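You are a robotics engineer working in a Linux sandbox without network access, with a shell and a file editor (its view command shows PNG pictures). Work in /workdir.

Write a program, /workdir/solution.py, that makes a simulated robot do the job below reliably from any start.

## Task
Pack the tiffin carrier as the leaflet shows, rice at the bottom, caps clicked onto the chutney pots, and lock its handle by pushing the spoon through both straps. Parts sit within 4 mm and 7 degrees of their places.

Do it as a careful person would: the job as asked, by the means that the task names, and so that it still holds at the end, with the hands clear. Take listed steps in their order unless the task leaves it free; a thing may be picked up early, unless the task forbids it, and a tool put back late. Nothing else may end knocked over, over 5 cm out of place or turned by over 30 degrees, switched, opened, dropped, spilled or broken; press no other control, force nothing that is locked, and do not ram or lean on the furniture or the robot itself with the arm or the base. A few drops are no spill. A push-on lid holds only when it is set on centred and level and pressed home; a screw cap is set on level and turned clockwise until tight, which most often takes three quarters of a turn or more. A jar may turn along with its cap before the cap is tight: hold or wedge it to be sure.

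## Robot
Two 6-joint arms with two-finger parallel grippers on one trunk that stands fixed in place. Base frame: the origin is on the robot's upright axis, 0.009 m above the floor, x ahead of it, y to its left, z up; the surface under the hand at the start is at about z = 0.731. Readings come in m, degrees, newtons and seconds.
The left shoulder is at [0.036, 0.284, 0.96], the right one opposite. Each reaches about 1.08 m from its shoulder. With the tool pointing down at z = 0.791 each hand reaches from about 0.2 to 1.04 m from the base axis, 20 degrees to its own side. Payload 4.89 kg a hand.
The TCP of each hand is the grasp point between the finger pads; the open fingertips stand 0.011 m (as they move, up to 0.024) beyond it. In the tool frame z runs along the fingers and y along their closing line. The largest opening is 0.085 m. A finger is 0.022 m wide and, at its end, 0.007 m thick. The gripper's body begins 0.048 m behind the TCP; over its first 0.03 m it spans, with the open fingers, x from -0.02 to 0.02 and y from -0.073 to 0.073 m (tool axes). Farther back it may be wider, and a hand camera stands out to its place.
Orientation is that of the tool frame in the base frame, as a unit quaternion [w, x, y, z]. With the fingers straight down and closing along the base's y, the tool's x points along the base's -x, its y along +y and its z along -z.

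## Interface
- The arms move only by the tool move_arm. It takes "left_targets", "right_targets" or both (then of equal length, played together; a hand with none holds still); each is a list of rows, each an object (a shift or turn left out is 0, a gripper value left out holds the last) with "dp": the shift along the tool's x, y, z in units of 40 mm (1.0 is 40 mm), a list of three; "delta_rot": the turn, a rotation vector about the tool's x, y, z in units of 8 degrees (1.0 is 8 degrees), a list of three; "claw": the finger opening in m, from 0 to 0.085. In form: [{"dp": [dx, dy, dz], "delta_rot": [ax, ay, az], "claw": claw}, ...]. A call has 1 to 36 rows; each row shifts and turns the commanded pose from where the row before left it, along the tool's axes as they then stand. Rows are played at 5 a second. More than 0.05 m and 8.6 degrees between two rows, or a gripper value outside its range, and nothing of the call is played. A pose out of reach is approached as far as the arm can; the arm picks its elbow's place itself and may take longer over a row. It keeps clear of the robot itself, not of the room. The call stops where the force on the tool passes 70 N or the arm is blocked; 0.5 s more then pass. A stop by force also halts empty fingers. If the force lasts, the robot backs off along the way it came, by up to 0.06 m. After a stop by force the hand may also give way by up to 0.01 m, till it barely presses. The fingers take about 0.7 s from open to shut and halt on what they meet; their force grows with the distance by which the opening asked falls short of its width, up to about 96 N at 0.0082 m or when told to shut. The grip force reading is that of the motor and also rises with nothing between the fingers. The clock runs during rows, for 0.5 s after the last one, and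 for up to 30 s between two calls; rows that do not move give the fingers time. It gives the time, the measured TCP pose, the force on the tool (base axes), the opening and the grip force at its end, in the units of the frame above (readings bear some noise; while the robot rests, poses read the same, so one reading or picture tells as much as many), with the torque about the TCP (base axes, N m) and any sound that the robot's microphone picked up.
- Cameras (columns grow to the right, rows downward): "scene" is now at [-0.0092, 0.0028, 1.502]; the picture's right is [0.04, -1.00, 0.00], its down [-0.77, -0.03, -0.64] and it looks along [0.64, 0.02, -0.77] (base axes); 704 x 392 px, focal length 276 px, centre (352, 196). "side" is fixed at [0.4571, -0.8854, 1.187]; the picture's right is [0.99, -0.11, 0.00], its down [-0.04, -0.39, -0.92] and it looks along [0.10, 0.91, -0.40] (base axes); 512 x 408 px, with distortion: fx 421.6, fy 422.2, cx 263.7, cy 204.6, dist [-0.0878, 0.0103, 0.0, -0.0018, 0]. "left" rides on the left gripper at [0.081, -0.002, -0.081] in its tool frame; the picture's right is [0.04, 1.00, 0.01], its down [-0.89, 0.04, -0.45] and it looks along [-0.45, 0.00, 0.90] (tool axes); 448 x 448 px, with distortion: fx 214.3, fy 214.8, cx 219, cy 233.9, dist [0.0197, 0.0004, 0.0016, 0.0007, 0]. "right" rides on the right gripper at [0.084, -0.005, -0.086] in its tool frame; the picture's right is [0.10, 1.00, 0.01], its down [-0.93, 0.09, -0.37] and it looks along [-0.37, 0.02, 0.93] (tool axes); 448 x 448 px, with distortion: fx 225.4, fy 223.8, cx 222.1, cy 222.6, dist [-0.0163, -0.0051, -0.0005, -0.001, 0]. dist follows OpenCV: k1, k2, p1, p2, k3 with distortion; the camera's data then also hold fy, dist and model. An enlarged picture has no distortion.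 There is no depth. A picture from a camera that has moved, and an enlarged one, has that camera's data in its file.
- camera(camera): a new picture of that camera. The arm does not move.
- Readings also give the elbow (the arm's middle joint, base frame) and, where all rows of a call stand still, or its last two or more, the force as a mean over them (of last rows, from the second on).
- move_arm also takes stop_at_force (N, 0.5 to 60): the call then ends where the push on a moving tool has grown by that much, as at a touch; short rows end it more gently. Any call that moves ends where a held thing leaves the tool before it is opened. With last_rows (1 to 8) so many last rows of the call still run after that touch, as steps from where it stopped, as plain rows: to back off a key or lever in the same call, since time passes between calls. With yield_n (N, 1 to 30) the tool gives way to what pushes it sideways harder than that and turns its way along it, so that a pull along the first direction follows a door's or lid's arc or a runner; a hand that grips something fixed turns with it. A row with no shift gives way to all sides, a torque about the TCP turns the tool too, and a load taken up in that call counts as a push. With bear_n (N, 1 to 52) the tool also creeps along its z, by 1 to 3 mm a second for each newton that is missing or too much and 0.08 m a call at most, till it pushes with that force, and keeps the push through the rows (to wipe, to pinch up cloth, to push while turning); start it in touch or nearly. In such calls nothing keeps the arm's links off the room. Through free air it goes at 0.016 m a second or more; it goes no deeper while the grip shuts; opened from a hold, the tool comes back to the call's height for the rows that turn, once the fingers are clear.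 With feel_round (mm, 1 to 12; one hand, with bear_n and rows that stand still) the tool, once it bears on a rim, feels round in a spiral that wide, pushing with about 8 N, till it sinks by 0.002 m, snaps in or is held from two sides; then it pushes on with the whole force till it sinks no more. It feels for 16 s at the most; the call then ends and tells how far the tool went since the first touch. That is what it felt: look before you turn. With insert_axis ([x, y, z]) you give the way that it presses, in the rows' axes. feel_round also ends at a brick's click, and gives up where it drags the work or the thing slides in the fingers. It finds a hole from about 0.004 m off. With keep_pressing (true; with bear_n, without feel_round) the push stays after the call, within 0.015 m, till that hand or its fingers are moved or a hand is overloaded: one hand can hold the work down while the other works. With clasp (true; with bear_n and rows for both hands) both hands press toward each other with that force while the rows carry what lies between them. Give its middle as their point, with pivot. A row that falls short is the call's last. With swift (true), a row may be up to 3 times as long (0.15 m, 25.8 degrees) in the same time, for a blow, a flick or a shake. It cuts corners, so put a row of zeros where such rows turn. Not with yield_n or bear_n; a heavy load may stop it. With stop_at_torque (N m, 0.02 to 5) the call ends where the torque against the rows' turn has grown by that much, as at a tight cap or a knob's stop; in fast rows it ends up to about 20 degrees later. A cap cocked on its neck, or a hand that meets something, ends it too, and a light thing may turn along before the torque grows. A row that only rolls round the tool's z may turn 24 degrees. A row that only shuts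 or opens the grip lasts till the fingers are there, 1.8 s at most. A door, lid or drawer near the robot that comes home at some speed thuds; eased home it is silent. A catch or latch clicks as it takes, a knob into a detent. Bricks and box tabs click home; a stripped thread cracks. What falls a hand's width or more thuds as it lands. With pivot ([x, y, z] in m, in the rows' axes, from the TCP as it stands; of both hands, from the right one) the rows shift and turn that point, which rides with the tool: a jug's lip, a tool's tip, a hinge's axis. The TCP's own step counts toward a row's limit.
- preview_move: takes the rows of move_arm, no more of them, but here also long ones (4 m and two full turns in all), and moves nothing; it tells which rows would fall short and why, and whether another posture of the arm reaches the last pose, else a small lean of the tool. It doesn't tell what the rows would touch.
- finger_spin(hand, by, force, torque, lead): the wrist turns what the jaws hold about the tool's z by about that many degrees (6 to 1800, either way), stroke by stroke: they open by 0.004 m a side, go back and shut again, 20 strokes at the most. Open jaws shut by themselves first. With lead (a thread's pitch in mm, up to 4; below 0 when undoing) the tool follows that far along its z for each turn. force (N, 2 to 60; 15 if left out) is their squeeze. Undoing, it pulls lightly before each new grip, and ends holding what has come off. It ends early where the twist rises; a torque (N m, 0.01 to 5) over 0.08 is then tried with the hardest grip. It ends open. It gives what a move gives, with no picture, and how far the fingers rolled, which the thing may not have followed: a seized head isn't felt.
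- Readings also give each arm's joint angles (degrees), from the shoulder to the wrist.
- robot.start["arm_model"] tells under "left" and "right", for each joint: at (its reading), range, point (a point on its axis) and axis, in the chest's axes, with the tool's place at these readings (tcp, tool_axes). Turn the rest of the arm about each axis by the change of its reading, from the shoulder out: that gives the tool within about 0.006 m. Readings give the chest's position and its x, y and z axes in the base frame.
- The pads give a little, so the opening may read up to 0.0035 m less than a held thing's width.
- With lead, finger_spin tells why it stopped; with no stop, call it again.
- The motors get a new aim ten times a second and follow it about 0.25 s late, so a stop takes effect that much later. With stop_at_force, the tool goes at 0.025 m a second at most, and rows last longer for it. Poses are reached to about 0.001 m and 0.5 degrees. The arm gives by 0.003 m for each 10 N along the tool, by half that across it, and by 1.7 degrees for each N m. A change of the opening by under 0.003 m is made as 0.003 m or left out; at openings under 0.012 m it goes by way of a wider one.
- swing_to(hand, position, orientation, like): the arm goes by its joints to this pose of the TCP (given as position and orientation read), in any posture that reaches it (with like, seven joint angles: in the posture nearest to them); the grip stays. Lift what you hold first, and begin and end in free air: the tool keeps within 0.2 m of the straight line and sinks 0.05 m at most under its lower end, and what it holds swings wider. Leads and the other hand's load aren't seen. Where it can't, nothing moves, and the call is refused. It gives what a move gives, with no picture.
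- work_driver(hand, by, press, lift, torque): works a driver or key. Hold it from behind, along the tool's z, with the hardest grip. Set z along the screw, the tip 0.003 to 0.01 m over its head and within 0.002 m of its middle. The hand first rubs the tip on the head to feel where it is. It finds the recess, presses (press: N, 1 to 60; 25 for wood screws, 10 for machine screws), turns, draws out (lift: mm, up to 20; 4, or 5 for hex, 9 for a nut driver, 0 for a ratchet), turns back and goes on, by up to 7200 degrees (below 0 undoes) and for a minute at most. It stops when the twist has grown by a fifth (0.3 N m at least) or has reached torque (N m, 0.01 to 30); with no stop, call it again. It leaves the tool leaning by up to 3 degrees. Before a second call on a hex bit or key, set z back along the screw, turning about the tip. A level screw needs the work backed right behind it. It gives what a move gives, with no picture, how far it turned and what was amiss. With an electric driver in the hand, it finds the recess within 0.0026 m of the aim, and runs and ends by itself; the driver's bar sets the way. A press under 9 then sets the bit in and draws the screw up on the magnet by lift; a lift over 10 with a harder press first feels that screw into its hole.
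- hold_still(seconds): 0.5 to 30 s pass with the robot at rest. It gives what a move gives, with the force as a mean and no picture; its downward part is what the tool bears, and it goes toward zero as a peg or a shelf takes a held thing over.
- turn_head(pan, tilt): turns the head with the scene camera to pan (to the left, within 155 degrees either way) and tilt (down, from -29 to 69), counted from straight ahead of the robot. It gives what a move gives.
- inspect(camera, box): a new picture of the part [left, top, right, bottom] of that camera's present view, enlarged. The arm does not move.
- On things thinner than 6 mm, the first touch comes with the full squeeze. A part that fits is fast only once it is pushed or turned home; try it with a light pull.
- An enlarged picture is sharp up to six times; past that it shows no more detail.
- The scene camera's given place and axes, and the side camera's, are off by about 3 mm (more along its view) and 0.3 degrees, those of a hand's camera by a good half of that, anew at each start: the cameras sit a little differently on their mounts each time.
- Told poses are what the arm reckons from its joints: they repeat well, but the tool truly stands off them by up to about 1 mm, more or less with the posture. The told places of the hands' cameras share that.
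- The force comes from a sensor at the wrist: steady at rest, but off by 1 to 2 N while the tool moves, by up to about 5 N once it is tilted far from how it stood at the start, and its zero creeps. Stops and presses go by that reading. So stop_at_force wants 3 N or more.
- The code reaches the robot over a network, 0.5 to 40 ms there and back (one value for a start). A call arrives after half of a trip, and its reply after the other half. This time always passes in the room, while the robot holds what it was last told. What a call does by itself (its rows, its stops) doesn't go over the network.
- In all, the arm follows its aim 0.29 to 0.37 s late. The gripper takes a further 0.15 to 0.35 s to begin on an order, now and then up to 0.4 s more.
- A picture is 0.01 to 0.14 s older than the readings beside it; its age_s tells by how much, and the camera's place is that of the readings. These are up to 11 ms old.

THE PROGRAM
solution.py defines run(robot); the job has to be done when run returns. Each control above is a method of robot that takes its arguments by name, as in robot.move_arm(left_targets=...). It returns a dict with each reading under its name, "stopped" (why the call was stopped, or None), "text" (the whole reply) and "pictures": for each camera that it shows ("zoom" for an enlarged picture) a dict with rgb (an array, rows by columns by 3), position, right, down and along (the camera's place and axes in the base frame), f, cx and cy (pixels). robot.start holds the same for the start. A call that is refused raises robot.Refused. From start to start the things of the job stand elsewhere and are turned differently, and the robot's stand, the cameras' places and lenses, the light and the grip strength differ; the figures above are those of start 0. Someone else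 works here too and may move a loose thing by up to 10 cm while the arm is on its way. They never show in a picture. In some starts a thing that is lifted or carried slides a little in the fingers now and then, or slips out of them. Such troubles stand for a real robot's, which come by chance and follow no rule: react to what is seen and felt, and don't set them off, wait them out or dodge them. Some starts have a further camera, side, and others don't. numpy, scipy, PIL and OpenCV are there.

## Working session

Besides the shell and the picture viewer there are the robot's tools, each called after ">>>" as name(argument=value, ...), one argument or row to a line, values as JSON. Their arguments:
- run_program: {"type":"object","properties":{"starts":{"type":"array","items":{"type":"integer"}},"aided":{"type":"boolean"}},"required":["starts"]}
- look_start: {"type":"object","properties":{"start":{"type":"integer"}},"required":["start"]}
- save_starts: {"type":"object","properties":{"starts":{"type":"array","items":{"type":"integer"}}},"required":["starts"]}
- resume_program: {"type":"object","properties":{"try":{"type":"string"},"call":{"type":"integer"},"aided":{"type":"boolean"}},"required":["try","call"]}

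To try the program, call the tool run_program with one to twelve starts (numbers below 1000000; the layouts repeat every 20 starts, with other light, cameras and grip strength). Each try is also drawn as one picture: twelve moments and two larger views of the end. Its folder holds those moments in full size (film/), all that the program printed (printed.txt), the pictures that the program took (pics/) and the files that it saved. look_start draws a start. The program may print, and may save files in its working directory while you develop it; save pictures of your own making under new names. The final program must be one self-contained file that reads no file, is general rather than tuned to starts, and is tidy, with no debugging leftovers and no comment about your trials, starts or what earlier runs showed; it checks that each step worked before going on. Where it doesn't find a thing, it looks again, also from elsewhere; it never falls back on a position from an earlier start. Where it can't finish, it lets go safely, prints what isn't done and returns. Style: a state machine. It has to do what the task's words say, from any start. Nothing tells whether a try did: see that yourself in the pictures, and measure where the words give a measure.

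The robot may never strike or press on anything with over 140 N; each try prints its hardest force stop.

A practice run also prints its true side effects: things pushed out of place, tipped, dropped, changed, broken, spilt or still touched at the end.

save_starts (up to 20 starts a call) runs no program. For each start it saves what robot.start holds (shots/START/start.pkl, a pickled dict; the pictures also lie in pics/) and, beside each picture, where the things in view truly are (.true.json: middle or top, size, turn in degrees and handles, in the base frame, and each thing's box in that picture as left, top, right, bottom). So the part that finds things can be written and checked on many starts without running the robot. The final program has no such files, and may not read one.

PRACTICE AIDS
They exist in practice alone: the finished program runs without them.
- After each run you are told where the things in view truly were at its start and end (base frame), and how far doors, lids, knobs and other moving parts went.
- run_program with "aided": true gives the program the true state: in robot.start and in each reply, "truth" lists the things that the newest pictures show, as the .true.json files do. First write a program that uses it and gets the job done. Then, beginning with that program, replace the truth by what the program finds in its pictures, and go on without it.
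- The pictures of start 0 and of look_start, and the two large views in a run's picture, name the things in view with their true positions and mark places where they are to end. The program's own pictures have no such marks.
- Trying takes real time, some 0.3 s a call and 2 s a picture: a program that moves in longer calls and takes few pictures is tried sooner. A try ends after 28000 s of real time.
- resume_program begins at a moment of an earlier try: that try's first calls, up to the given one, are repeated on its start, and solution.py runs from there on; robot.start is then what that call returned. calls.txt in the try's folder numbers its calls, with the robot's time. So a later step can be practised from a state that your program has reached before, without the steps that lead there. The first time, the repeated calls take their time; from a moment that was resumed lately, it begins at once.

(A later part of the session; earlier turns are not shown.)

View /workdir/tmp/a.png

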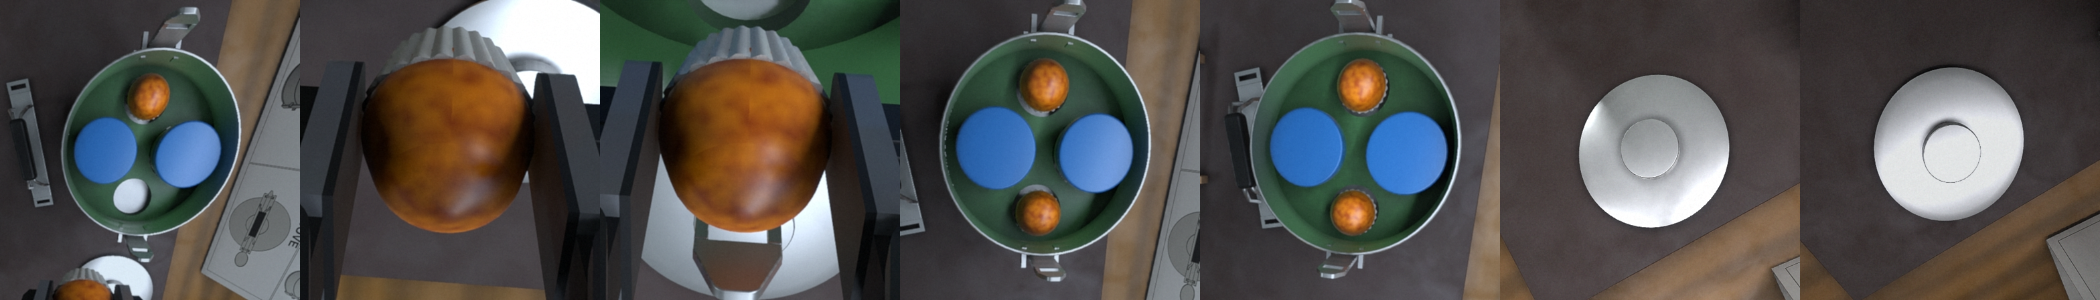

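```bash
cd /workdir && cat src/e_sight.py
```

```text
# --------------------------------------------------------------------------------------- finding and measuring

@dataclass
class Fit:
    """A part's pose and size, and the share of its visible outline that lies on edges in the pictures."""
    pose: Pose
    scale: float
    quality: float
    correction: Pose


# How far from the outline edges are sought, in each round of a fit.
CLOSE_REACHES, REACHES, WIDE_REACHES = (1.2, 1, 0.6), (3, 2, 1, 0.6), (4, 3, 2, 1, 1, 0.6)


def best_of(fits):
    return max(fits, key=attrgetter("quality"), default=None)


def nearest_edges(view, outline, tint, reach):
    """For each outline point: the direction across the edge, the way to the best edge, and that edge's strength."""
    across = unit(np.cross(outline.tangents, view.pose.p - outline.points))
    step = view.pixel_size(outline.points.mean(axis=0))
    count = max(2, int(reach / step) + 1)
    offsets = np.arange(-count - 2, count + 3)
    line = outline.points[:, None] + across[:, None] * (offsets * step)[:, None]
    profile = sum(view.sample(view.tones, line + outline.tangents[:, None] * step * k) for k in (-1.5, 0, 1.5)) / 3
    fall = (profile[:, :-2] - profile[:, 2:]) / 2
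    sense = outline.sense[:, None]
    strength = np.where(sense, sense * (fall @ tint), np.sqrt((fall ** 2).mean(axis=2)))
    before, here, after = strength[:, :-2], strength[:, 1:-1], strength[:, 2:]
    merit = np.where((here >= before) & (here > after), here, 0) * np.exp(-0.5 * (offsets[2:-2] / count) ** 2)
    best = np.arange(len(merit)), merit.argmax(axis=1)
    fraction = 0.5 * (after - before)[best] / np.maximum((2 * here - before - after)[best], 1e-6)
    return across, (offsets[2:-2][best[1]] + np.clip(fraction, -0.5, 0.5)) * step, here[best] * (merit[best] > 0)


def fit(kind, views, guess, scale, slack, reaches=REACHES, pivot=None):
    """Lays a part's outline onto the edges in the views.

    The slack says how far each unknown may be off: shift and turn in the pivot's axes, then, where given, the
    scale, and shift and turn of the camera on its mount.
    """
    pivot, views = pivot or guess, [copy(view) for view in views]
    slack = np.r_[slack, np.zeros(13 - len(slack))]
    found, gone = Fit(guess, scale, 0.0, Pose()), np.zeros(13)
    for reach in reaches:
        middle = (found.pose @ guess.inverse() @ pivot).p
        slopes, errors, strengths = [], [], []
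        for view in views:
            whole = kind.seen(found.pose, found.scale, view.pose.p)
            outline = whole[view.shows(whole.points)]
            if len(outline.points) < 8:
                continue
            across, error, strength = nearest_edges(view, outline, kind.tint, reach)
            levers, rays = outline.points - middle, outline.points - view.pose.p
            slopes.append(np.c_[across @ pivot.axes, np.radians(np.cross(levers, across)) @ pivot.axes,
                                np.sum((outline.points - found.pose.p) * across, axis=1),
                                -across @ view.pose.axes, -np.radians(np.cross(rays, across)) @ view.pose.axes])
            errors.append(error)
            strengths.append(strength)
        if not slopes:
            return Fit(guess, scale, 0.0, Pose())
        slopes, errors = np.vstack(slopes) * slack, np.concatenate(errors)
        trust = np.clip(np.concatenate(strengths) / 4 - 0.25, 0, 1)
        change = np.zeros(13)
        for spread in np.geomspace(reach, max(reach / 4, 0.2), 8):
            weighted = slopes.T * 2 * trust / (1 + ((errors - slopes @ change) / spread) ** 2) ** 2
            change = np.linalg.solve(weighted @ slopes + np.eye(13), weighted @ errors - gone)
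        gone += change
        borne = np.exp(-2 * (errors - slopes @ change) ** 2) * (trust > 0.1)
        quality = borne.sum() / max(len(borne), 0.4 * len(whole.points))
        change *= slack
        about = Pose(middle, pivot.axes)
        pose = about @ turn(*change[3:6]).moved(change[:3]) @ about.inverse() @ found.pose
        nudge = turn(*change[10:]).moved(change[7:10])
        for view in views:
            view.pose = view.pose @ nudge
        found = Fit(pose, found.scale * (1 + change[6]), quality, found.correction @ nudge)
    return found


def refit(kind, views, guesses, scale, slack):
    """The best fit from several guesses. A fit has to be the better the further it lies from the first guess."""
    def merit(found):
        change = guesses[0].inverse() @ found.pose
        return found.quality - 0.02 * (np.linalg.norm(change.p) + abs(change.yaw))
    close = fit(kind, views, guesses[0], scale, slack, CLOSE_REACHES)
    return max([close] + [fit(kind, views, guess, scale, slack) for guess in guesses], key=merit)


def spot(kind, view, around, extent, scale, yaws=(0,), cell=1.5, most=1):
    """Slides a part's outline over the level plane round a pose; gives the best (score, pose) pairs."""
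    margin = int(1.3 * kind.radius * scale / cell) + 3
    xs, ys = (cell * np.arange(-int(half / cell) - margin, int(half / cell) + margin + 1) for half in extent)
    middle = around.p + UP * kind.level * scale
    plane = (middle + lattice(xs, ys, 0)).reshape(len(xs), len(ys), 3)
    blur = 0.4 * cell / view.pixel_size(middle)
    plan = view.sample(cv2.GaussianBlur(view.tones @ np.float32(kind.tint), (0, 0), blur), plane)
    rise = np.tensordot((1, 1j), np.gradient(cv2.GaussianBlur(plan, (0, 0), 0.7)), 1)
    rise *= view.shows(plane) / np.hypot(np.abs(rise), 4)
    scores = []
    for yaw in yaws:
        outline = kind.seen(around @ turn(z=yaw), scale, view.pose.p)
        outline = outline[outline.sense == outline.sense.max()]
        power = 1 if outline.sense[0] else 2    # squaring a direction drops its sign
        rays = outline.points - view.pose.p
        inward = unit(np.cross(outline.tangents, rays)[:, :2])
        cells = (view.pose.p + rays * (middle - view.pose.p)[2] / rays[:, 2:] - middle)[:, :2] / cell
        cells = np.rint(cells - outline.sense[0] * inward / 2).astype(int) + margin
        stencil = np.zeros((2 * margin + 1,) * 2, complex)
        np.add.at(stencil, tuple(np.clip(cells, 0, 2 * margin).T), (inward @ (1, 1j)) ** power / len(rays))
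        scores.append(sum(cv2.matchTemplate(np.float32(half(rise ** power)), np.float32(half(stencil)), cv2.TM_CCORR)
                          for half in (np.real, np.imag)))
    best, turned = np.max(scores, axis=0), np.argmax(scores, axis=0)
    peaks = np.argwhere(best == cv2.dilate(best, np.ones((int(20 / cell) | 1,) * 2)))
    peaks = peaks[np.argsort(-best[tuple(peaks.T)])[:most]]
    return [(float(best[i, j]), around.moved((xs[i + margin], ys[j + margin], 0)) @ turn(z=yaws[turned[i, j]]))
            for i, j in peaks]


def support(kind, views, scale, pose):
    """How well a part's outline at a pose is borne out by the views, from 0 to 1."""
    borne = [np.zeros(1)]
    for view in views:
        outline = kind.seen(pose, scale, view.pose.p)
        _, error, strength = nearest_edges(view, outline, kind.tint, 1.2)
        borne.append((np.clip(strength / 6, 0, 1) * np.exp(-error ** 2))[view.shows(outline.points)])
    return np.concatenate(borne).mean()


def likeliest(kind, view, scale, poses, most):
    """Those of many poses, all much alike, in which a part's outline lies best on the picture's edges."""
    outline = kind.seen(Pose(), scale, poses[0].inverse() @ view.pose.p)
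    points = np.array([pose @ outline.points for pose in poses])
    along = unit(view.pixels(poses[0] @ (outline.points + outline.tangents)) - view.pixels(points[0]))
    rises = np.gradient(cv2.GaussianBlur(view.tones @ np.float32(kind.tint), (0, 0), 1))
    across = np.abs(view.sample(rises[0], points) * along[:, 0] - view.sample(rises[1], points) * along[:, 1])
    return [poses[index] for index in np.argsort(-np.mean(across / (across + 4), axis=1))[:most]]


def triangulate(kind, views, guess, scale, extent, height_known=False):
    """Spots a part near a guess in each view and puts it where the lines of sight meet."""
    guess, lift = guess.levelled(), UP * kind.level * scale
    yaws = range(-6, 7) if len(kind.yaws) > 1 else (0,)
    weights = np.diag([1e-3, 1e-3, 1e3 if height_known else 1e-3])
    total = weights @ (guess.p + lift)
    for view in views:
        _, pose = spot(kind.plain, view, guess, (extent, extent), scale, yaws, 1.0)[0]
        ray = unit(pose.p + lift - view.pose.p)
        weights += np.eye(3) - np.outer(ray, ray)
        total += view.pose.p - ray * (ray @ view.pose.p)
    return Pose(np.linalg.solve(weights, total) - lift, pose.axes)


def fit_mount(views, tin, scale, scale_slack=0.0):
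    """Fits how the camera sits on the hand to views from all round a tin."""
    slack = 8, 8, 8, 0, 0, 0, scale_slack, 2, 2, 2, 0.2, 0.2, 0.2
    return fit(ANY_TIN, views, tin, scale, slack, (6, 4, 3, 2, 1, 0.6, 0.6))


def measure_size(views, tin, scale):
    """A tin's pose and size, from the views of a camera whose place on the hand isn't known well yet."""
    return best_of(fit_mount(views, triangulate(ANY_TIN, views, tin, size, 30), size, 0.03)
                   for size in scale * span(0.95, 1.05, 0.026))


def measure_tipped(form, views, guess, scale):
    """The pose of a part near a guess, supposing that it has tipped over into a form."""
    body = guess @ (scale * form.proper.solid)
    ground = shift(*body.mean(axis=0)[:2], body[:, 2].min())
    _, pose = max((spot(form, view, ground, (30, 30), scale, form.yaws)[0] for view in views), key=itemgetter(0))
    starts, slack = (pose, triangulate(form, views, pose, scale, 20)), (5, 5, 5, 0, 10, 10)
    return best_of(fit(TIPPED[form.proper], views, start @ form.lie.scaled(scale), scale, slack, WIDE_REACHES,
                       start.raised(form.level)) for start in starts)


def measure(kind, views, guess, scale, extent=25, twist=90, seated=False):
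    """The pose of a part near a guess.

    It counts as level, and if it should be seated as at the height guessed, unless the views clearly say otherwise.
    """
    kind = kind.proper if kind.proper in TIPPED else kind
    fits, spin = [], 3 * bool(kind.period)
    for height_known in (True, False) if seated else (False,):
        pose = triangulate(kind, views, guess, scale, extent, height_known)
        if kind in TINS:
            turned = (pose @ turn(z=yaw) for yaw in span(-twist, twist, 1.5))
            pose = max(turned, key=partial(support, kind, views, scale))
        guesses, rise = ([guess, pose], 0.2) if height_known else ([pose], 5)
        fits.append(refit(kind, views, guesses, scale, (5, 5, rise, 0, 0, spin)))
    lowest = guess.p[2] - 3 if seated else -np.inf
    if fits[-1].pose.p[2] < lowest:
        fits, pose = fits[:1], fits[0].pose
    best = fits[-1] if fits[-1].quality > fits[0].quality + 0.1 else fits[0]
    if kind is FRAME:
        return best
    if kind is LADDU or (kind is POT and mistaken(POT, views, best)):
        tipped = best_of(measure_tipped(form, views, guess, scale) for form in SIDES[kind])
        sunk = (tipped.pose @ (scale * kind.solid))[:, 2].min() < lowest
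        return tipped if (kind is POT or tipped.quality > best.quality + 0.15) and not sunk else best
    middle = shift(z=kind.level * scale)
    if seated and kind.proper in TIERS:     # one side may ride on the rim below
        riding = fit(kind, views, best.pose, scale, (2, 2, 3, 3, 3), (1.5, 1, 0.6, 0.6), best.pose @ middle)
        best = riding if riding.pose.tilt > 1 and riding.quality > best.quality + 0.025 else best
    starts = [pose @ middle @ turn(*lean) for lean in (circle(20, 0, 4) if kind.small else [(0, 0)])]
    slack = 5, 5, 5, 15 * (kind.proper is not SPOON), 15, spin     # the spoon is too narrow to show a roll
    tilted = best_of(fit(kind, views, start @ middle.inverse(), scale, slack, WIDE_REACHES, start) for start in starts)
    margin = 0.06 + 0.07 * kind.small + 0.07 * seated
    return tilted if tilted.quality > best_of(fits).quality + margin and tilted.pose.p[2] > lowest else best


def slid_poses(kind, view, tool, held, scale, hands):
    """Poses into which a part may have slid or turned between the pads."""
    guess, pads = tool @ held, tool @ PADS
    if kind in TINS:
        slid = [tool @ held.raised(z) @ turn(z=yaw) for z, yaw in product((0, 5), (0, 3, -3, 6, -6, 9, -9))]
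        sagged = [pads @ turn(x=angle) @ pads.inverse() @ guess for angle in span(-18, 18, 4) if hands == 1]
        return slid[1:] + sagged
    if kind is HANDLE:      # its slots and ends are easily taken for one another, so it takes a fine search
        turned = [pads @ turn(y=angle) @ pads.inverse() @ guess for angle in span(-15, 15, 1.2)]
        slides = lattice(span(-6, 6, 1.2), 0, span(-16, 6, 2)) @ guess.axes.T
        return likeliest(HELD_HANDLE, view, scale, [guess] + [pose.moved(by) for pose in turned for by in slides], 8)
    slides = [shift(x=5), shift(x=-5), shift(z=5), shift(z=-5)]
    slides += [turn(y=angle) for angle in (6, -6, 14, -14) if kind not in (IDLI, LADDU)]
    return [pads @ slide @ pads.inverse() @ guess for slide in slides]


def measure_held(kind, view, tool, held, scale, hands):
    """The pose of a part in the fingers. A fit has to be the better the further it lies from the last one."""
    guess, sought, doubt = tool @ held, kind.on_any_ground, 0.12
    axes, slack = guess.axes, (1, 1, 0.1 if kind.proper is SPOON else 1, 1.5, 1.5, 2 * bool(kind.period))
    if kind is HANDLE:
        sought, doubt = HELD_HANDLE, 0.02
    elif kind in TINS:      # a tin slides along its wall, and sags only if one hand holds it
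        sought, doubt = kind.light_or_dark, 0.03
        axes, slack = tool.axes, (1, 0.1 * hands ** 2, 2, 1.5 if hands == 1 else 0.2, 1.5, 2)
    elif kind.small:        # one view tells little about its distance
        axes, slack = view.pose.axes, (1.5, 1.5, 0.25, 1.5 * (kind in (POT, CAP, TIPPED_LADDU)))
    fits, merits, starts = [], [], [guess] + slid_poses(kind, view, tool, held, scale, hands)
    for start, reaches in [(guess, CLOSE_REACHES)] + [(start, WIDE_REACHES) for start in starts]:
        found = fit(sought, [view], start, scale, slack, reaches, Pose(tool @ PADS.p, axes))
        fits.append(found)
        merits.append(found.quality - doubt * (np.linalg.norm(found.pose.p - start.p) / 4 + (start is not guess)))
    return fits[np.argmax(merits)]


def sight_spoon(view, handle, spoon, scale):
    """The spoon's height and pitch. The view is laid onto the handle first, so that its errors cancel."""
    found = best_of(fit(SEATED_HANDLE, [view], pose, scale, (3, 3, 0, 0, 0, 1))
                    for _, pose in spot(SEATED_HANDLE, view, handle, (22, 22), scale, cell=1.0, most=4))
    if found.quality < 0.45:
        return Fit(spoon, scale, 0.0, Pose())
    view.pose = handle @ found.pose.inverse() @ view.pose
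    bowl, kind = shift(x=BOWL_AT * scale), SPOON.on_any_ground
    guesses = [spoon @ bowl @ turn(y=pitch).raised(z) @ bowl.inverse()
               for z, pitch in product(span(-6, 6, 1.6), span(-8, 8, 0.7))]
    guesses.sort(key=partial(support, kind, [view], scale), reverse=True)
    return refit(kind, [view], [spoon] + guesses[:6], scale, (0, 0, 3, 0, 2))


@dataclass
class Look:
    """A part's face in a picture: its colour, how much brighter it is than its surroundings, and how broken up."""
    warmth: float
    green: float
    contrast: float
    roughness: float


def look_of(kind, view, pose, scale):
    rings = np.array([circle(kind.radius * share, kind.level, 48) for share in (0.2, 0.4, 0.5, 0.6, 1.25)])
    tones = view.sample(view.tones, pose @ (scale * rings))
    light = tones[:4].mean(axis=2)
    red, green, blue = np.moveaxis(tones[:4], 2, 0) / light
    return Look(np.median(red - blue), np.percentile(green - np.maximum(red, blue), 75),
                light.mean() / np.median(tones[4]), 10 * np.abs(np.diff(light[2:], 2)).mean() / light.mean())


# How many parts there are of each kind, the least score of their outline, and their look. The larger come first.
SIGNS = {
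    LEAFLET: (1, 0.60, lambda look: True),
    FRAME: (1, 0.70, lambda look: look.roughness < 0.3),
    LID: (1, 0.72, lambda look: look.roughness < 0.17),
    RICE_TIN: (1, 0.45, lambda look: look.warmth > 0.22 and look.roughness > 0.3),
    GREEN_TIN: (1, 0.45, lambda look: look.green > 0.075),
    QUARTERED_TIN: (1, 0.45, lambda look: look.warmth <= 0.22 and look.green <= 0.075 and look.roughness >= 0.17),
    SPOON: (1, 0.75, lambda look: True),
    HANDLE: (1, 0.65, lambda look: True),
    TOPPLED_HANDLE: (1, 0.58, lambda look: True),
    CAP: (2, 0.35, lambda look: look.warmth < -0.15),
    POT: (2, 0.50, lambda look: look.warmth > 0.15 and look.green < -0.07),
    TIPPED_POT: (1, 0.60, lambda look: abs(look.warmth) <= 0.15 and look.contrast > 1.25),
    LADDU: (2, 0.60, lambda look: look.warmth > 0.3),
    IDLI: (4, 0.33, lambda look: abs(look.warmth) <= 0.15 and look.contrast > 1.3 and look.roughness < 0.25),
}


def mistaken(kind, views, found):
    """Whether an open tin was taken for the lid, or the foot of a pot for its mouth."""
    looks = (look_of(kind.proper, view, found.pose, found.scale) for view in views)
    if kind.proper is POT:
        return found.pose.tilt < 40 and all(look.warmth < 0.12 for look in looks)
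    return kind is LID and all(look.roughness > 0.5 for look in looks)


def as_it_lies(kind, views, pose, bench):
    """The kind of a part, or its fallen form: that shows by its tilt or height, or by whether its hollow is up."""
    board, scale = bench.board.p[2], bench.scale
    if kind.proper in TIPPED:
        return TIPPED[kind.proper] if pose.tilt > 40 else kind.proper
    if kind.proper is CAP:
        return UPTURNED_CAP if support(CAP_HOLLOW, views, scale, pose) > 0.25 else CAP
    if kind in (HANDLE, UPTURNED_HANDLE):
        return UPTURNED_HANDLE if 35 < pose.p[2] - board < 70 else HANDLE
    if kind.proper is SPOON:
        off_its_rests = (pose @ (BOWL_AT, 0, 0))[2] < board + 6
        if (off_its_rests or bench.rests) and support(SPOON_HOLLOW, views, scale, pose) < 0.12:
            return UPTURNED_SPOON
        return FLAT_SPOON if off_its_rests else SPOON
    return kind


def recognise(kind, view, around, extent, scale, rigour=1.0, on_steel=False):
    """A fit for all that looks like a part of a kind, on the level plane round a point."""
    count, least, suits = SIGNS[kind]
    forms = {LADDU: [LADDU, *SIDES[LADDU]], TIPPED_POT: SIDES[POT]}.get(kind, [kind.plain])
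    if on_steel:
        forms, rigour = [kind.on_any_ground], 0.65
    least *= rigour
    for form in forms:
        cell = 4 if kind is LEAFLET else 2.5 if len(form.yaws) > 1 else 1.5
        for score, pose in spot(form, view, Pose(around), extent, scale, form.yaws, cell, 4 * count):
            if score > least and suits(look_of(kind, view, pose, scale)):
                found = fit(form, [view], pose, scale, (4, 4, 0, 0, 0, 3 * bool(form.period), 0.03))
                found.quality = (score + found.quality) / 2
                if found.quality > least:
                    yield found
```

>>> run_program(
  starts=[300,301,302,303,304,305,306,307,308,309,310,311],
)

```text
start 300: the program ran to its end; ended at 1231 s after 643 calls; force stops 0; side effects: none; picture: runs/075_start300/film.png
truly, at the start (base frame, m): lemon rice tin middle [0.543, 0.198, 0.765], turned 90.0 degrees; quartered tiffin tin middle [0.547, -0.185, 0.765], turned 28.0 degrees; green lined tiffin tin middle [0.72, 0.209, 0.765], turned 128.0 degrees; small idli middle [0.508, -0.338, 0.753], turned -135.0 degrees; small idli middle [0.495, 0.426, 0.742], turned -145.0 degrees; small idli middle [0.628, 0.367, 0.753], turned -174.0 degrees; small idli middle [0.799, 0.385, 0.742], turned 49.0 degrees; chutney pot middle [0.68, 0.393, 0.756], turned 78.0 degrees; laddu middle [0.62, 0.148, 0.758], turned 24.0 degrees; chutney pot middle [0.681, -0.281, 0.756], turned -163.0 degrees; laddu middle [0.646, -0.071, 0.758], turned -7.0 degrees; tiffin lid middle [0.711, -0.173, 0.751], turned -32.0 degrees; tiffin carrier handle middle [0.578, 0.012, 0.77], turned -68.0 degrees; long locking spoon middle [0.511, 0.021, 0.755], turned -88.0 degrees; blue pot cap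 middle [0.616, -0.292, 0.748], turned 21.0 degrees; blue pot cap middle [0.801, -0.325, 0.744], turned -15.0 degrees
truly, at the end (base frame, m): lemon rice tin middle [0.697, 0.032, 0.769], turned 94.0 degrees; quartered tiffin tin middle [0.698, 0.032, 0.812], turned 93.0 degrees; green lined tiffin tin middle [0.697, 0.032, 0.855], turned 93.0 degrees; small idli middle [0.721, 0.059, 0.804], turned 94.0 degrees; small idli middle [0.67, 0.057, 0.804], turned -97.0 degrees; small idli middle [0.723, 0.009, 0.804], turned -81.0 degrees; small idli middle [0.673, 0.003, 0.804], turned -84.0 degrees; chutney pot middle [0.666, 0.03, 0.849], turned -39.0 degrees; laddu middle [0.699, -0.009, 0.852], turned -2.0 degrees; chutney pot middle [0.729, 0.033, 0.849], turned -85.0 degrees; laddu middle [0.695, 0.071, 0.852], turned 72.0 degrees; tiffin lid middle [0.698, 0.031, 0.883], turned -13.0 degrees; tiffin carrier handle middle [0.697, 0.031, 0.92], turned 93.0 degrees; long locking spoon middle [0.697, 0.013, 0.898], turned -87.0 degrees; blue pot cap middle [0.729, 0.033, 0.862], turned 10.0 degrees; blue pot cap middle [0.666, 0.03, 0.862], turned 27.0 degrees
The tiffin carrier is packed and locked.

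start 301: the program ran to its end; ended at 1317 s after 662 calls; force stops 0; side effects: none; picture: runs/075_start301/film.png
truly, at the start (base frame, m): lemon rice tin middle [0.649, 0.208, 0.783], turned -71.0 degrees; quartered tiffin tin middle [0.457, 0.22, 0.783], turned -168.0 degrees; green lined tiffin tin middle [0.485, -0.179, 0.783], turned 122.0 degrees; small idli middle [0.61, -0.339, 0.77], turned -23.0 degrees; small idli middle [0.51, 0.428, 0.758], turned -31.0 degrees; small idli middle [0.425, 0.416, 0.761], turned 83.0 degrees; small idli middle [0.656, 0.356, 0.77], turned -153.0 degrees; chutney pot middle [0.426, -0.288, 0.773], turned 44.0 degrees; laddu middle [0.459, 0.322, 0.775], turned 148.0 degrees; chutney pot middle [0.406, 0.328, 0.773], turned -51.0 degrees; laddu middle [0.55, -0.11, 0.775], turned 137.0 degrees; tiffin lid middle [0.648, -0.151, 0.768], turned -67.0 degrees; tiffin carrier handle middle [0.503, 0.027, 0.787], turned 101.0 degrees; long locking spoon middle [0.434, 0.004, 0.772], turned -87.0 degrees; blue pot cap middle [0.526, -0.343, 0.764], turned 69.0 degrees; blue pot cap middle [0.76, -0.3, 0.759], turned 166.0 degrees
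truly, at the end (base frame, m): lemon rice tin middle [0.627, 0.016, 0.787], turned -88.0 degrees; quartered tiffin tin middle [0.626, 0.017, 0.831], turned -89.0 degrees; green lined tiffin tin middle [0.627, 0.018, 0.876], turned 92.0 degrees; small idli middle [0.653, -0.009, 0.823], turned 92.0 degrees; small idli middle [0.654, 0.044, 0.823], turned -57.0 degrees; small idli middle [0.601, -0.012, 0.823], turned -138.0 degrees; small idli middle [0.599, 0.045, 0.823], turned -62.0 degrees; chutney pot middle [0.66, 0.019, 0.87], turned 137.0 degrees; laddu middle [0.626, 0.057, 0.873], turned 150.0 degrees; chutney pot middle [0.595, 0.017, 0.87], turned -17.0 degrees; laddu middle [0.628, -0.024, 0.873], turned 48.0 degrees; tiffin lid middle [0.626, 0.017, 0.906], turned -50.0 degrees; tiffin carrier handle middle [0.626, 0.015, 0.944], turned 92.0 degrees; long locking spoon middle [0.627, -0.002, 0.921], turned -88.0 degrees; blue pot cap middle [0.66, 0.019, 0.884], turned 75.0 degrees; blue pot cap middle [0.595, 0.017, 0.884], turned -10.0 degrees
rice tin: it has moved
The tiffin carrier is packed and locked.

start 302: the program ran to its end; ended at 1205 s after 648 calls; force stops 0; side effects: none; picture: runs/075_start302/film.png
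truly, at the start (base frame, m): lemon rice tin middle [0.495, 0.153, 0.768], turned 82.0 degrees; quartered tiffin tin middle [0.476, -0.233, 0.768], turned 64.0 degrees; green lined tiffin tin middle [0.668, 0.16, 0.768], turned 144.0 degrees; small idli middle [0.442, 0.346, 0.756], turned -31.0 degrees; small idli middle [0.527, 0.362, 0.75], turned -15.0 degrees; small idli middle [0.635, 0.369, 0.745], turned -146.0 degrees; small idli middle [0.727, 0.318, 0.756], turned 69.0 degrees; chutney pot middle [0.439, -0.348, 0.759], turned 17.0 degrees; laddu middle [0.58, 0.091, 0.761], turned 0.0 degrees; chutney pot middle [0.579, -0.336, 0.759], turned -58.0 degrees; laddu middle [0.573, -0.128, 0.761], turned -75.0 degrees; tiffin lid middle [0.642, -0.212, 0.754], turned -21.0 degrees; tiffin carrier handle middle [0.517, -0.04, 0.772], turned 105.0 degrees; long locking spoon middle [0.45, -0.019, 0.758], turned -93.0 degrees; blue pot cap middle [0.52, -0.345, 0.751], turned 137.0 degrees; blue pot cap middle [0.774, -0.371, 0.739], turned -42.0 degrees
truly, at the end (base frame, m): lemon rice tin middle [0.632, -0.031, 0.772], turned 87.0 degrees; quartered tiffin tin middle [0.633, -0.03, 0.815], turned 87.0 degrees; green lined tiffin tin middle [0.632, -0.031, 0.858], turned 87.0 degrees; small idli middle [0.655, -0.056, 0.806], turned 17.0 degrees; small idli middle [0.605, -0.053, 0.806], turned 162.0 degrees; small idli middle [0.659, -0.004, 0.806], turned 177.0 degrees; small idli middle [0.609, -0.001, 0.806], turned 159.0 degrees; chutney pot middle [0.664, -0.033, 0.852], turned -30.0 degrees; laddu middle [0.634, 0.007, 0.854], turned -22.0 degrees; chutney pot middle [0.601, -0.029, 0.852], turned -105.0 degrees; laddu middle [0.63, -0.069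, 0.854], turned 178.0 degrees; tiffin lid middle [0.633, -0.03, 0.886], turned -24.0 degrees; tiffin carrier handle middle [0.631, -0.032, 0.922], turned 87.0 degrees; long locking spoon middle [0.631, -0.05, 0.9], turned -93.0 degrees; blue pot cap middle [0.601, -0.029, 0.865], turned 119.0 degrees; blue pot cap middle [0.664, -0.033, 0.865], turned -30.0 degrees
The tiffin carrier is packed and locked.

start 303: the program ran to its end; ended at 1282 s after 658 calls; force stops 0; side effects: none; picture: runs/075_start303/film.png
truly, at the start (base frame, m): lemon rice tin middle [0.48, 0.201, 0.774], turned -151.0 degrees; quartered tiffin tin middle [0.641, 0.242, 0.774], turned -109.0 degrees; green lined tiffin tin middle [0.511, -0.198, 0.774], turned 35.0 degrees; small idli middle [0.659, -0.3, 0.761], turned 7.0 degrees; small idli middle [0.469, 0.419, 0.749], turned 98.0 degrees; small idli middle [0.584, 0.422, 0.754], turned 77.0 degrees; small idli middle [0.721, 0.389, 0.753], turned 40.0 degrees; chutney pot middle [0.461, -0.324, 0.764], turned 85.0 degrees; laddu middle [0.56, 0.111, 0.766], turned 169.0 degrees; chutney pot middle [0.406, 0.358, 0.764], turned 147.0 degrees; laddu middle [0.397, 0.034, 0.755], turned -111.0 degrees; tiffin lid middle [0.673, -0.174, 0.759], turned 82.0 degrees; tiffin carrier handle middle [0.508, 0.005, 0.778], turned -89.0 degrees; long locking spoon middle [0.462, 0.012, 0.763], turned -87.0 degrees; blue pot cap middle [0.574, -0.293, 0.756], turned 33.0 degrees; blue pot cap middle [0.797, -0.379, 0.744], turned -91.0 degrees
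truly, at the end (base frame, m): lemon rice tin middle [0.643, 0.031, 0.777], turned -84.0 degrees; quartered tiffin tin middle [0.644, 0.032, 0.821], turned -84.0 degrees; green lined tiffin tin middle [0.644, 0.031, 0.864], turned 96.0 degrees; small idli middle [0.672, 0.011, 0.812], turned -170.0 degrees; small idli middle [0.668, 0.062, 0.812], turned 74.0 degrees; small idli middle [0.617, 0.057, 0.812], turned 158.0 degrees; small idli middle [0.62, 0.002, 0.812], turned 83.0 degrees; chutney pot middle [0.676, 0.035, 0.859], turned 32.0 degrees; laddu middle [0.64, 0.07, 0.861], turned -48.0 degrees; chutney pot middle [0.612, 0.026, 0.859], turned 34.0 degrees; laddu middle [0.648, -0.008, 0.861], turned -15.0 degrees; tiffin lid middle [0.644, 0.03, 0.893], turned 118.0 degrees; tiffin carrier handle middle [0.643, 0.032, 0.93], turned -84.0 degrees; long locking spoon middle [0.644, 0.013, 0.908], turned -84.0 degrees; blue pot cap middle [0.612, 0.026, 0.872], turned 85.0 degrees; blue pot cap middle [0.676, 0.035, 0.872], turned -69.0 degrees
idli 3: it doesn't sit right
lid: the fingers didn't get hold of it
The tiffin carrier is packed and locked.

start 304: the program ran to its end; ended at 1217 s after 650 calls; force stops 0; side effects: none; picture: runs/075_start304/film.png
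truly, at the start (base frame, m): lemon rice tin middle [0.57, 0.215, 0.777], turned -141.0 degrees; quartered tiffin tin middle [0.521, -0.196, 0.777], turned -20.0 degrees; green lined tiffin tin middle [0.747, 0.207, 0.777], turned -19.0 degrees; small idli middle [0.509, 0.352, 0.764], turned 118.0 degrees; small idli middle [0.636, 0.412, 0.757], turned 74.0 degrees; small idli middle [0.705, 0.381, 0.764], turned -6.0 degrees; small idli middle [0.821, 0.31, 0.764], turned -93.0 degrees; chutney pot middle [0.466, -0.305, 0.767], turned -5.0 degrees; laddu middle [0.584, 0.323, 0.769], turned 13.0 degrees; chutney pot middle [0.626, -0.362, 0.767], turned 163.0 degrees; laddu middle [0.614, -0.069, 0.769], turned -96.0 degrees; tiffin lid middle [0.687, -0.224, 0.762], turned -166.0 degrees; tiffin carrier handle middle [0.566, -0.007, 0.781], turned 74.0 degrees; long locking spoon middle [0.506, 0.026, 0.767], turned -91.0 degrees; blue pot cap middle [0.547, -0.303, 0.759], turned -21.0 degrees; blue pot cap middle [0.706, -0.359, 0.759], turned -122.0 degrees
truly, at the end (base frame, m): lemon rice tin middle [0.696, 0.003, 0.781], turned -96.0 degrees; quartered tiffin tin middle [0.696, 0.004, 0.825], turned -96.0 degrees; green lined tiffin tin middle [0.697, 0.005, 0.869], turned -96.0 degrees; small idli middle [0.718, -0.024, 0.816], turned -170.0 degrees; small idli middle [0.666, -0.021, 0.816], turned -112.0 degrees; small idli middle [0.726, 0.029, 0.816], turned -113.0 degrees; small idli middle [0.672, 0.033, 0.816], turned -55.0 degrees; chutney pot middle [0.729, 0.002, 0.863], turned 94.0 degrees; laddu middle [0.692, -0.036, 0.866], turned 6.0 degrees; chutney pot middle [0.665, 0.008, 0.863], turned -112.0 degrees; laddu middle [0.701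, 0.043, 0.866], turned -13.0 degrees; tiffin lid middle [0.697, 0.004, 0.899], turned -157.0 degrees; tiffin carrier handle middle [0.697, 0.003, 0.936], turned 84.0 degrees; long locking spoon middle [0.696, -0.014, 0.913], turned -96.0 degrees; blue pot cap middle [0.665, 0.008, 0.877], turned 33.0 degrees; blue pot cap middle [0.729, 0.002, 0.877], turned -68.0 degrees
The tiffin carrier is packed and locked.

start 305: the program ran to its end; ended at 1236 s after 643 calls; force stops 0; side effects: none; picture: runs/075_start305/film.png
truly, at the start (base frame, m): lemon rice tin middle [0.478, -0.23, 0.771], turned -167.0 degrees; quartered tiffin tin middle [0.69, 0.156, 0.771], turned -160.0 degrees; green lined tiffin tin middle [0.521, 0.187, 0.771], turned 151.0 degrees; small idli middle [0.46, 0.279, 0.758], turned -97.0 degrees; small idli middle [0.581, 0.383, 0.747], turned -88.0 degrees; small idli middle [0.65, 0.372, 0.747], turned 112.0 degrees; small idli middle [0.81, 0.29, 0.747], turned -108.0 degrees; chutney pot middle [0.434, -0.382, 0.761], turned 151.0 degrees; laddu middle [0.582, 0.078, 0.763], turned -25.0 degrees; chutney pot middle [0.593, -0.386, 0.761], turned 23.0 degrees; laddu middle [0.554, -0.15, 0.763], turned -151.0 degrees; tiffin lid middle [0.639, -0.237, 0.756], turned -1.0 degrees; tiffin carrier handle middle [0.509, -0.052, 0.775], turned 80.0 degrees; long locking spoon middle [0.464, -0.021, 0.761], turned -96.0 degrees; blue pot cap middle [0.5, -0.341, 0.753], turned -93.0 degrees; blue pot cap middle [0.766, -0.412, 0.741], turned -167.0 degrees
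truly, at the end (base frame, m): lemon rice tin middle [0.653, -0.037, 0.775], turned -96.0 degrees; quartered tiffin tin middle [0.653, -0.037, 0.819], turned -96.0 degrees; green lined tiffin tin middle [0.652, -0.038, 0.863], turned 85.0 degrees; small idli middle [0.677, -0.065, 0.81], turned -77.0 degrees; small idli middle [0.683, -0.013, 0.81], turned -125.0 degrees; small idli middle [0.629, -0.007, 0.81], turned 150.0 degrees; small idli middle [0.623, -0.061, 0.81], turned -71.0 degrees; chutney pot middle [0.685, -0.041, 0.857], turned 115.0 degrees; laddu middle [0.657, 0.002, 0.86], turned 135.0 degrees; chutney pot middle [0.619, -0.035, 0.857], turned 93.0 degrees; laddu middle [0.648, -0.078, 0.86], turned -67.0 degrees; tiffin lid middle [0.652, -0.037, 0.892], turned 23.0 degrees; tiffin carrier handle middle [0.653, -0.037, 0.929], turned 84.0 degrees; long locking spoon middle [0.651, -0.056, 0.907], turned -96.0 degrees; blue pot cap middle [0.619, -0.035, 0.87], turned -84.0 degrees; blue pot cap middle [0.685, -0.041, 0.87], turned -22.0 degrees
The tiffin carrier is packed and locked.

start 306: the program ran to its end; ended at 1259 s after 670 calls; force stops 0; side effects: none; picture: runs/075_start306/film.png
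truly, at the start (base frame, m): lemon rice tin middle [0.552, -0.161, 0.781], turned 86.0 degrees; quartered tiffin tin middle [0.733, 0.249, 0.781], turned -160.0 degrees; green lined tiffin tin middle [0.558, 0.243, 0.781], turned -35.0 degrees; small idli middle [0.631, 0.438, 0.756], turned 143.0 degrees; small idli middle [0.483, 0.35, 0.768], turned -149.0 degrees; small idli middle [0.787, 0.368, 0.768], turned -2.0 degrees; small idli middle [0.772, 0.43, 0.759], turned 106.0 degrees; chutney pot middle [0.516, -0.282, 0.771], turned 149.0 degrees; laddu middle [0.659, 0.115, 0.773], turned -91.0 degrees; chutney pot middle [0.695, -0.337, 0.771], turned 130.0 degrees; laddu middle [0.621, -0.072, 0.773], turned -172.0 degrees; tiffin lid middle [0.711, -0.177, 0.766], turned 114.0 degrees; tiffin carrier handle middle [0.591, 0.045, 0.785], turned 90.0 degrees; long locking spoon middle [0.516, 0.028, 0.77], turned -88.0 degrees; blue pot cap middle [0.589, -0.282, 0.763], turned 75.0 degrees; blue pot cap middle [0.896, -0.221, 0.751], turned 75.0 degrees
truly, at the end (base frame, m): lemon rice tin middle [0.71, 0.029, 0.785], turned 89.0 degrees; quartered tiffin tin middle [0.711, 0.029, 0.829], turned -91.0 degrees; green lined tiffin tin middle [0.71, 0.028, 0.873], turned -91.0 degrees; small idli middle [0.739, 0.056, 0.82], turned 112.0 degrees; small idli middle [0.737, 0.001, 0.82], turned -94.0 degrees; small idli middle [0.684, 0.056, 0.82], turned 56.0 degrees; small idli middle [0.683, 0.003, 0.82], turned -126.0 degrees; chutney pot middle [0.742, 0.028, 0.867], turned 103.0 degrees; laddu middle [0.709, -0.012, 0.87], turned -120.0 degrees; chutney pot middle [0.678, 0.03, 0.867], turned -170.0 degrees; laddu middle [0.711, 0.069, 0.87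], turned 170.0 degrees; tiffin lid middle [0.711, 0.027, 0.902], turned 112.0 degrees; tiffin carrier handle middle [0.711, 0.027, 0.94], turned 89.0 degrees; long locking spoon middle [0.71, 0.008, 0.917], turned -91.0 degrees; blue pot cap middle [0.678, 0.03, 0.88], turned 150.0 degrees; blue pot cap middle [0.742, 0.028, 0.88], turned 135.0 degrees
lid: it slipped
The tiffin carrier is packed and locked.

start 307: the program ran to its end; ended at 1329 s after 674 calls; force stops 0; side effects: none; picture: runs/075_start307/film.png
truly, at the start (base frame, m): lemon rice tin middle [0.668, 0.177, 0.772], turned 48.0 degrees; quartered tiffin tin middle [0.538, -0.248, 0.772], turned -88.0 degrees; green lined tiffin tin middle [0.5, 0.172, 0.772], turned 95.0 degrees; small idli middle [0.742, 0.369, 0.758], turned 52.0 degrees; small idli middle [0.607, 0.345, 0.758], turned -39.0 degrees; small idli middle [0.45, 0.336, 0.758], turned -90.0 degrees; small idli middle [0.496, -0.352, 0.758], turned 84.0 degrees; chutney pot middle [0.579, 0.293, 0.761], turned 8.0 degrees; laddu middle [0.584, 0.076, 0.764], turned -22.0 degrees; chutney pot middle [0.708, -0.352, 0.761], turned 81.0 degrees; laddu middle [0.61, -0.113, 0.764], turned 94.0 degrees; tiffin lid middle [0.721, -0.229, 0.756], turned -24.0 degrees; tiffin carrier handle middle [0.534, -0.027, 0.776], turned 109.0 degrees; long locking spoon middle [0.487, -0.035, 0.761], turned -82.0 degrees; blue pot cap middle [0.556, -0.379, 0.753], turned 20.0 degrees; blue pot cap middle [0.876, -0.273, 0.741], turned 13.0 degrees
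truly, at the end (base frame, m): lemon rice tin middle [0.68, -0.025, 0.776], turned 94.0 degrees; quartered tiffin tin middle [0.68, -0.025, 0.822], turned -87.0 degrees; green lined tiffin tin middle [0.68, -0.024, 0.867], turned 94.0 degrees; small idli middle [0.705, 0.003, 0.813], turned 6.0 degrees; small idli middle [0.652, -0.054, 0.813], turned -34.0 degrees; small idli middle [0.71, -0.05, 0.813], turned 0.0 degrees; small idli middle [0.65, 0.001, 0.813], turned 58.0 degrees; chutney pot middle [0.647, -0.028, 0.861], turned -78.0 degrees; laddu middle [0.684, -0.067, 0.864], turned -16.0 degrees; chutney pot middle [0.713, -0.023, 0.861], turned 130.0 degrees; laddu middle [0.677, 0.016, 0.864], turned 158.0 degrees; tiffin lid middle [0.681, -0.025, 0.898], turned -5.0 degrees; tiffin carrier handle middle [0.68, -0.026, 0.937], turned 94.0 degrees; long locking spoon middle [0.681, -0.044, 0.913], turned -87.0 degrees; blue pot cap middle [0.647, -0.028, 0.875], turned 10.0 degrees; blue pot cap middle [0.713, -0.023, 0.875], turned 123.0 degrees
cap 2: it has moved
The tiffin carrier is packed and locked.

start 308: the program ran to its end; ended at 1266 s after 663 calls; force stops 0; side effects: none; picture: runs/075_start308/film.png
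truly, at the start (base frame, m): lemon rice tin middle [0.457, -0.111, 0.78], turned 111.0 degrees; quartered tiffin tin middle [0.419, 0.287, 0.78], turned -82.0 degrees; green lined tiffin tin middle [0.62, 0.332, 0.78], turned 129.0 degrees; small idli middle [0.437, 0.509, 0.756], turned -81.0 degrees; small idli middle [0.5, 0.474, 0.767], turned -115.0 degrees; small idli middle [0.616, 0.511, 0.759], turned -35.0 degrees; small idli middle [0.437, -0.269, 0.767], turned -30.0 degrees; chutney pot middle [0.421, 0.411, 0.77], turned 77.0 degrees; laddu middle [0.554, 0.204, 0.772], turned -47.0 degrees; chutney pot middle [0.625, -0.204, 0.77], turned -133.0 degrees; laddu middle [0.552, 0.009, 0.772], turned -86.0 degrees; tiffin lid middle [0.621, -0.068, 0.765], turned -53.0 degrees; tiffin carrier handle middle [0.471, 0.087, 0.784], turned -83.0 degrees; long locking spoon middle [0.417, 0.097, 0.77], turned -86.0 degrees; blue pot cap middle [0.505, -0.22, 0.762], turned -160.0 degrees; blue pot cap middle [0.69, -0.317, 0.751], turned -21.0 degrees
truly, at the end (base frame, m): lemon rice tin middle [0.605, 0.111, 0.784], turned 93.0 degrees; quartered tiffin tin middle [0.606, 0.111, 0.827], turned -87.0 degrees; green lined tiffin tin middle [0.604, 0.11, 0.871], turned 93.0 degrees; small idli middle [0.581, 0.081, 0.819], turned -126.0 degrees; small idli middle [0.63, 0.139, 0.819], turned -144.0 degrees; small idli middle [0.578, 0.136, 0.819], turned 14.0 degrees; small idli middle [0.631, 0.088, 0.819], turned 60.0 degrees; chutney pot middle [0.572, 0.108, 0.865], turned 111.0 degrees; laddu middle [0.603, 0.149, 0.867], turned 107.0 degrees; chutney pot middle [0.636, 0.111, 0.865], turned -40.0 degrees; laddu middle [0.606, 0.072, 0.867],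 turned 82.0 degrees; tiffin lid middle [0.605, 0.111, 0.9], turned -20.0 degrees; tiffin carrier handle middle [0.605, 0.112, 0.936], turned -87.0 degrees; long locking spoon middle [0.605, 0.095, 0.914], turned -87.0 degrees; blue pot cap middle [0.572, 0.108, 0.878], turned -157.0 degrees; blue pot cap middle [0.636, 0.111, 0.878], turned 27.0 degrees
idli 1: it has moved
The tiffin carrier is packed and locked.

start 309: the program ran to its end; ended at 1244 s after 640 calls; force stops 0; side effects: none; picture: runs/075_start309/film.png
truly, at the start (base frame, m): lemon rice tin middle [0.668, 0.2, 0.776], turned -122.0 degrees; quartered tiffin tin middle [0.61, -0.234, 0.776], turned 163.0 degrees; green lined tiffin tin middle [0.831, 0.16, 0.776], turned -172.0 degrees; small idli middle [0.639, 0.365, 0.762], turned 137.0 degrees; small idli middle [0.798, 0.281, 0.762], turned 35.0 degrees; small idli middle [0.751, 0.346, 0.762], turned 59.0 degrees; small idli middle [0.578, -0.34, 0.762], turned -49.0 degrees; chutney pot middle [0.88, 0.331, 0.765], turned 35.0 degrees; laddu middle [0.716, 0.071, 0.768], turned -99.0 degrees; chutney pot middle [0.731, -0.396, 0.765], turned -110.0 degrees; laddu middle [0.707, -0.125, 0.768], turned -119.0 degrees; tiffin lid middle [0.802, -0.258, 0.76], turned 147.0 degrees; tiffin carrier handle middle [0.668, 0.032, 0.78], turned -75.0 degrees; long locking spoon middle [0.601, -0.023, 0.765], turned -94.0 degrees; blue pot cap middle [0.643, -0.39, 0.757], turned 178.0 degrees; blue pot cap middle [0.926, -0.359, 0.745], turned 169.0 degrees
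truly, at the end (base frame, m): lemon rice tin middle [0.804, -0.039, 0.78], turned -96.0 degrees; quartered tiffin tin middle [0.805, -0.037, 0.826], turned 84.0 degrees; green lined tiffin tin middle [0.805, -0.038, 0.871], turned -96.0 degrees; small idli middle [0.827, -0.069, 0.817], turned 120.0 degrees; small idli middle [0.836, -0.012, 0.817], turned 146.0 degrees; small idli middle [0.779, -0.008, 0.817], turned 142.0 degrees; small idli middle [0.774, -0.063, 0.817], turned 4.0 degrees; chutney pot middle [0.77, -0.035, 0.865], turned -121.0 degrees; laddu middle [0.8, -0.081, 0.868], turned 149.0 degrees; chutney pot middle [0.837, -0.042, 0.865], turned -162.0 degrees; laddu middle [0.811, 0.003, 0.868], turned -126.0 degrees; tiffin lid middle [0.805, -0.038, 0.902], turned 155.0 degrees; tiffin carrier handle middle [0.805, -0.04, 0.94], turned -96.0 degrees; long locking spoon middle [0.802, -0.059, 0.917], turned -97.0 degrees; blue pot cap middle [0.77, -0.035, 0.879], turned -68.0 degrees; blue pot cap middle [0.837, -0.042, 0.879], turned 131.0 degrees
The tiffin carrier is packed and locked.

start 310: the program ran to its end; ended at 1267 s after 657 calls; force stops 0; side effects: none; picture: runs/075_start310/film.png
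truly, at the start (base frame, m): lemon rice tin middle [0.557, -0.229, 0.776], turned -36.0 degrees; quartered tiffin tin middle [0.747, 0.192, 0.776], turned -54.0 degrees; green lined tiffin tin middle [0.559, 0.211, 0.776], turned -14.0 degrees; small idli middle [0.495, 0.413, 0.752], turned -43.0 degrees; small idli middle [0.584, 0.352, 0.763], turned -118.0 degrees; small idli middle [0.7, -0.318, 0.763], turned -58.0 degrees; small idli middle [0.725, 0.413, 0.752], turned -102.0 degrees; chutney pot middle [0.532, -0.327, 0.766], turned 87.0 degrees; laddu middle [0.663, 0.137, 0.769], turned 59.0 degrees; chutney pot middle [0.698, 0.325, 0.766], turned 178.0 degrees; laddu middle [0.481, -0.032, 0.757], turned 67.0 degrees; tiffin lid middle [0.723, -0.193, 0.761], turned 28.0 degrees; tiffin carrier handle middle [0.61, -0.008, 0.781], turned -101.0 degrees; long locking spoon middle [0.544, -0.002, 0.766], turned -95.0 degrees; blue pot cap middle [0.637, -0.344, 0.758], turned -49.0 degrees; blue pot cap middle [0.796, -0.374, 0.758], turned -49.0 degrees
truly, at the end (base frame, m): lemon rice tin middle [0.729, 0.004, 0.78], turned -88.0 degrees; quartered tiffin tin middle [0.73, 0.005, 0.824], turned -88.0 degrees; green lined tiffin tin middle [0.728, 0.005, 0.869], turned -88.0 degrees; small idli middle [0.756, 0.033, 0.816], turned -104.0 degrees; small idli middle [0.757, -0.022, 0.816], turned -43.0 degrees; small idli middle [0.701, 0.03, 0.816], turned 64.0 degrees; small idli middle [0.702, -0.023, 0.816], turned -144.0 degrees; chutney pot middle [0.762, 0.005, 0.863], turned 60.0 degrees; laddu middle [0.727, 0.045, 0.865], turned 76.0 degrees; chutney pot middle [0.696, 0.003, 0.863], turned 91.0 degrees; laddu middle [0.731, -0.035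, 0.865], turned 155.0 degrees; tiffin lid middle [0.728, 0.005, 0.898], turned 44.0 degrees; tiffin carrier handle middle [0.729, 0.004, 0.936], turned -88.0 degrees; long locking spoon middle [0.73, -0.014, 0.913], turned -88.0 degrees; blue pot cap middle [0.696, 0.003, 0.876], turned 28.0 degrees; blue pot cap middle [0.762, 0.005, 0.876], turned 42.0 degrees
The tiffin carrier is packed and locked.

start 311: the program ran to its end; ended at 1436 s after 742 calls; force stops 0; side effects: none; picture: runs/075_start311/film.png
truly, at the start (base frame, m): lemon rice tin middle [0.619, -0.161, 0.779], turned 62.0 degrees; quartered tiffin tin middle [0.577, 0.194, 0.779], turned -65.0 degrees; green lined tiffin tin middle [0.739, 0.205, 0.779], turned -87.0 degrees; small idli middle [0.592, -0.334, 0.766], turned -52.0 degrees; small idli middle [0.789, 0.438, 0.755], turned -73.0 degrees; small idli middle [0.694, 0.431, 0.755], turned -113.0 degrees; small idli middle [0.618, 0.371, 0.766], turned 149.0 degrees; chutney pot middle [0.51, 0.345, 0.769], turned 40.0 degrees; laddu middle [0.677, 0.106, 0.771], turned -110.0 degrees; chutney pot middle [0.727, -0.297, 0.769], turned -11.0 degrees; laddu middle [0.475, 0.047, 0.758], turned 110.0 degrees; tiffin lid middle [0.778, -0.187, 0.764], turned -101.0 degrees; tiffin carrier handle middle [0.617, 0.037, 0.783], turned -60.0 degrees; long locking spoon middle [0.566, 0.013, 0.768], turned -72.0 degrees; blue pot cap middle [0.659, -0.329, 0.761], turned -85.0 degrees; blue pot cap middle [0.929, -0.228, 0.749], turned -84.0 degrees
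truly, at the end (base frame, m): lemon rice tin middle [0.749, 0.029, 0.783], turned 96.0 degrees; quartered tiffin tin middle [0.75, 0.029, 0.826], turned -85.0 degrees; green lined tiffin tin middle [0.749, 0.03, 0.87], turned -85.0 degrees; small idli middle [0.721, 0.054, 0.818], turned 75.0 degrees; small idli middle [0.725, 0.0, 0.818], turned -116.0 degrees; small idli middle [0.773, 0.059, 0.818], turned -141.0 degrees; small idli middle [0.776, 0.007, 0.818], turned -130.0 degrees; chutney pot middle [0.718, 0.027, 0.864], turned 105.0 degrees; laddu middle [0.746, 0.067, 0.867], turned 46.0 degrees; chutney pot middle [0.782, 0.032, 0.864], turned -51.0 degrees; laddu middle [0.753, -0.009, 0.867], turned 129.0 degrees; tiffin lid middle [0.75, 0.03, 0.899], turned -110.0 degrees; tiffin carrier handle middle [0.75, 0.03, 0.936], turned -85.0 degrees; long locking spoon middle [0.752, 0.012, 0.914], turned -85.0 degrees; blue pot cap middle [0.718, 0.027, 0.877], turned -35.0 degrees; blue pot cap middle [0.782, 0.032, 0.877], turned -78.0 degrees
rice tin: it has moved
laddu 2: it is nowhere to be seen
laddu 2: it was set aside for a better grip
The tiffin carrier is packed and locked.
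```

```bash
cd /workdir && cmp solution.py tmp/solution073.py && echo same && ls runs | tail -3
```

```text
same
075_start309
075_start310
075_start311
```

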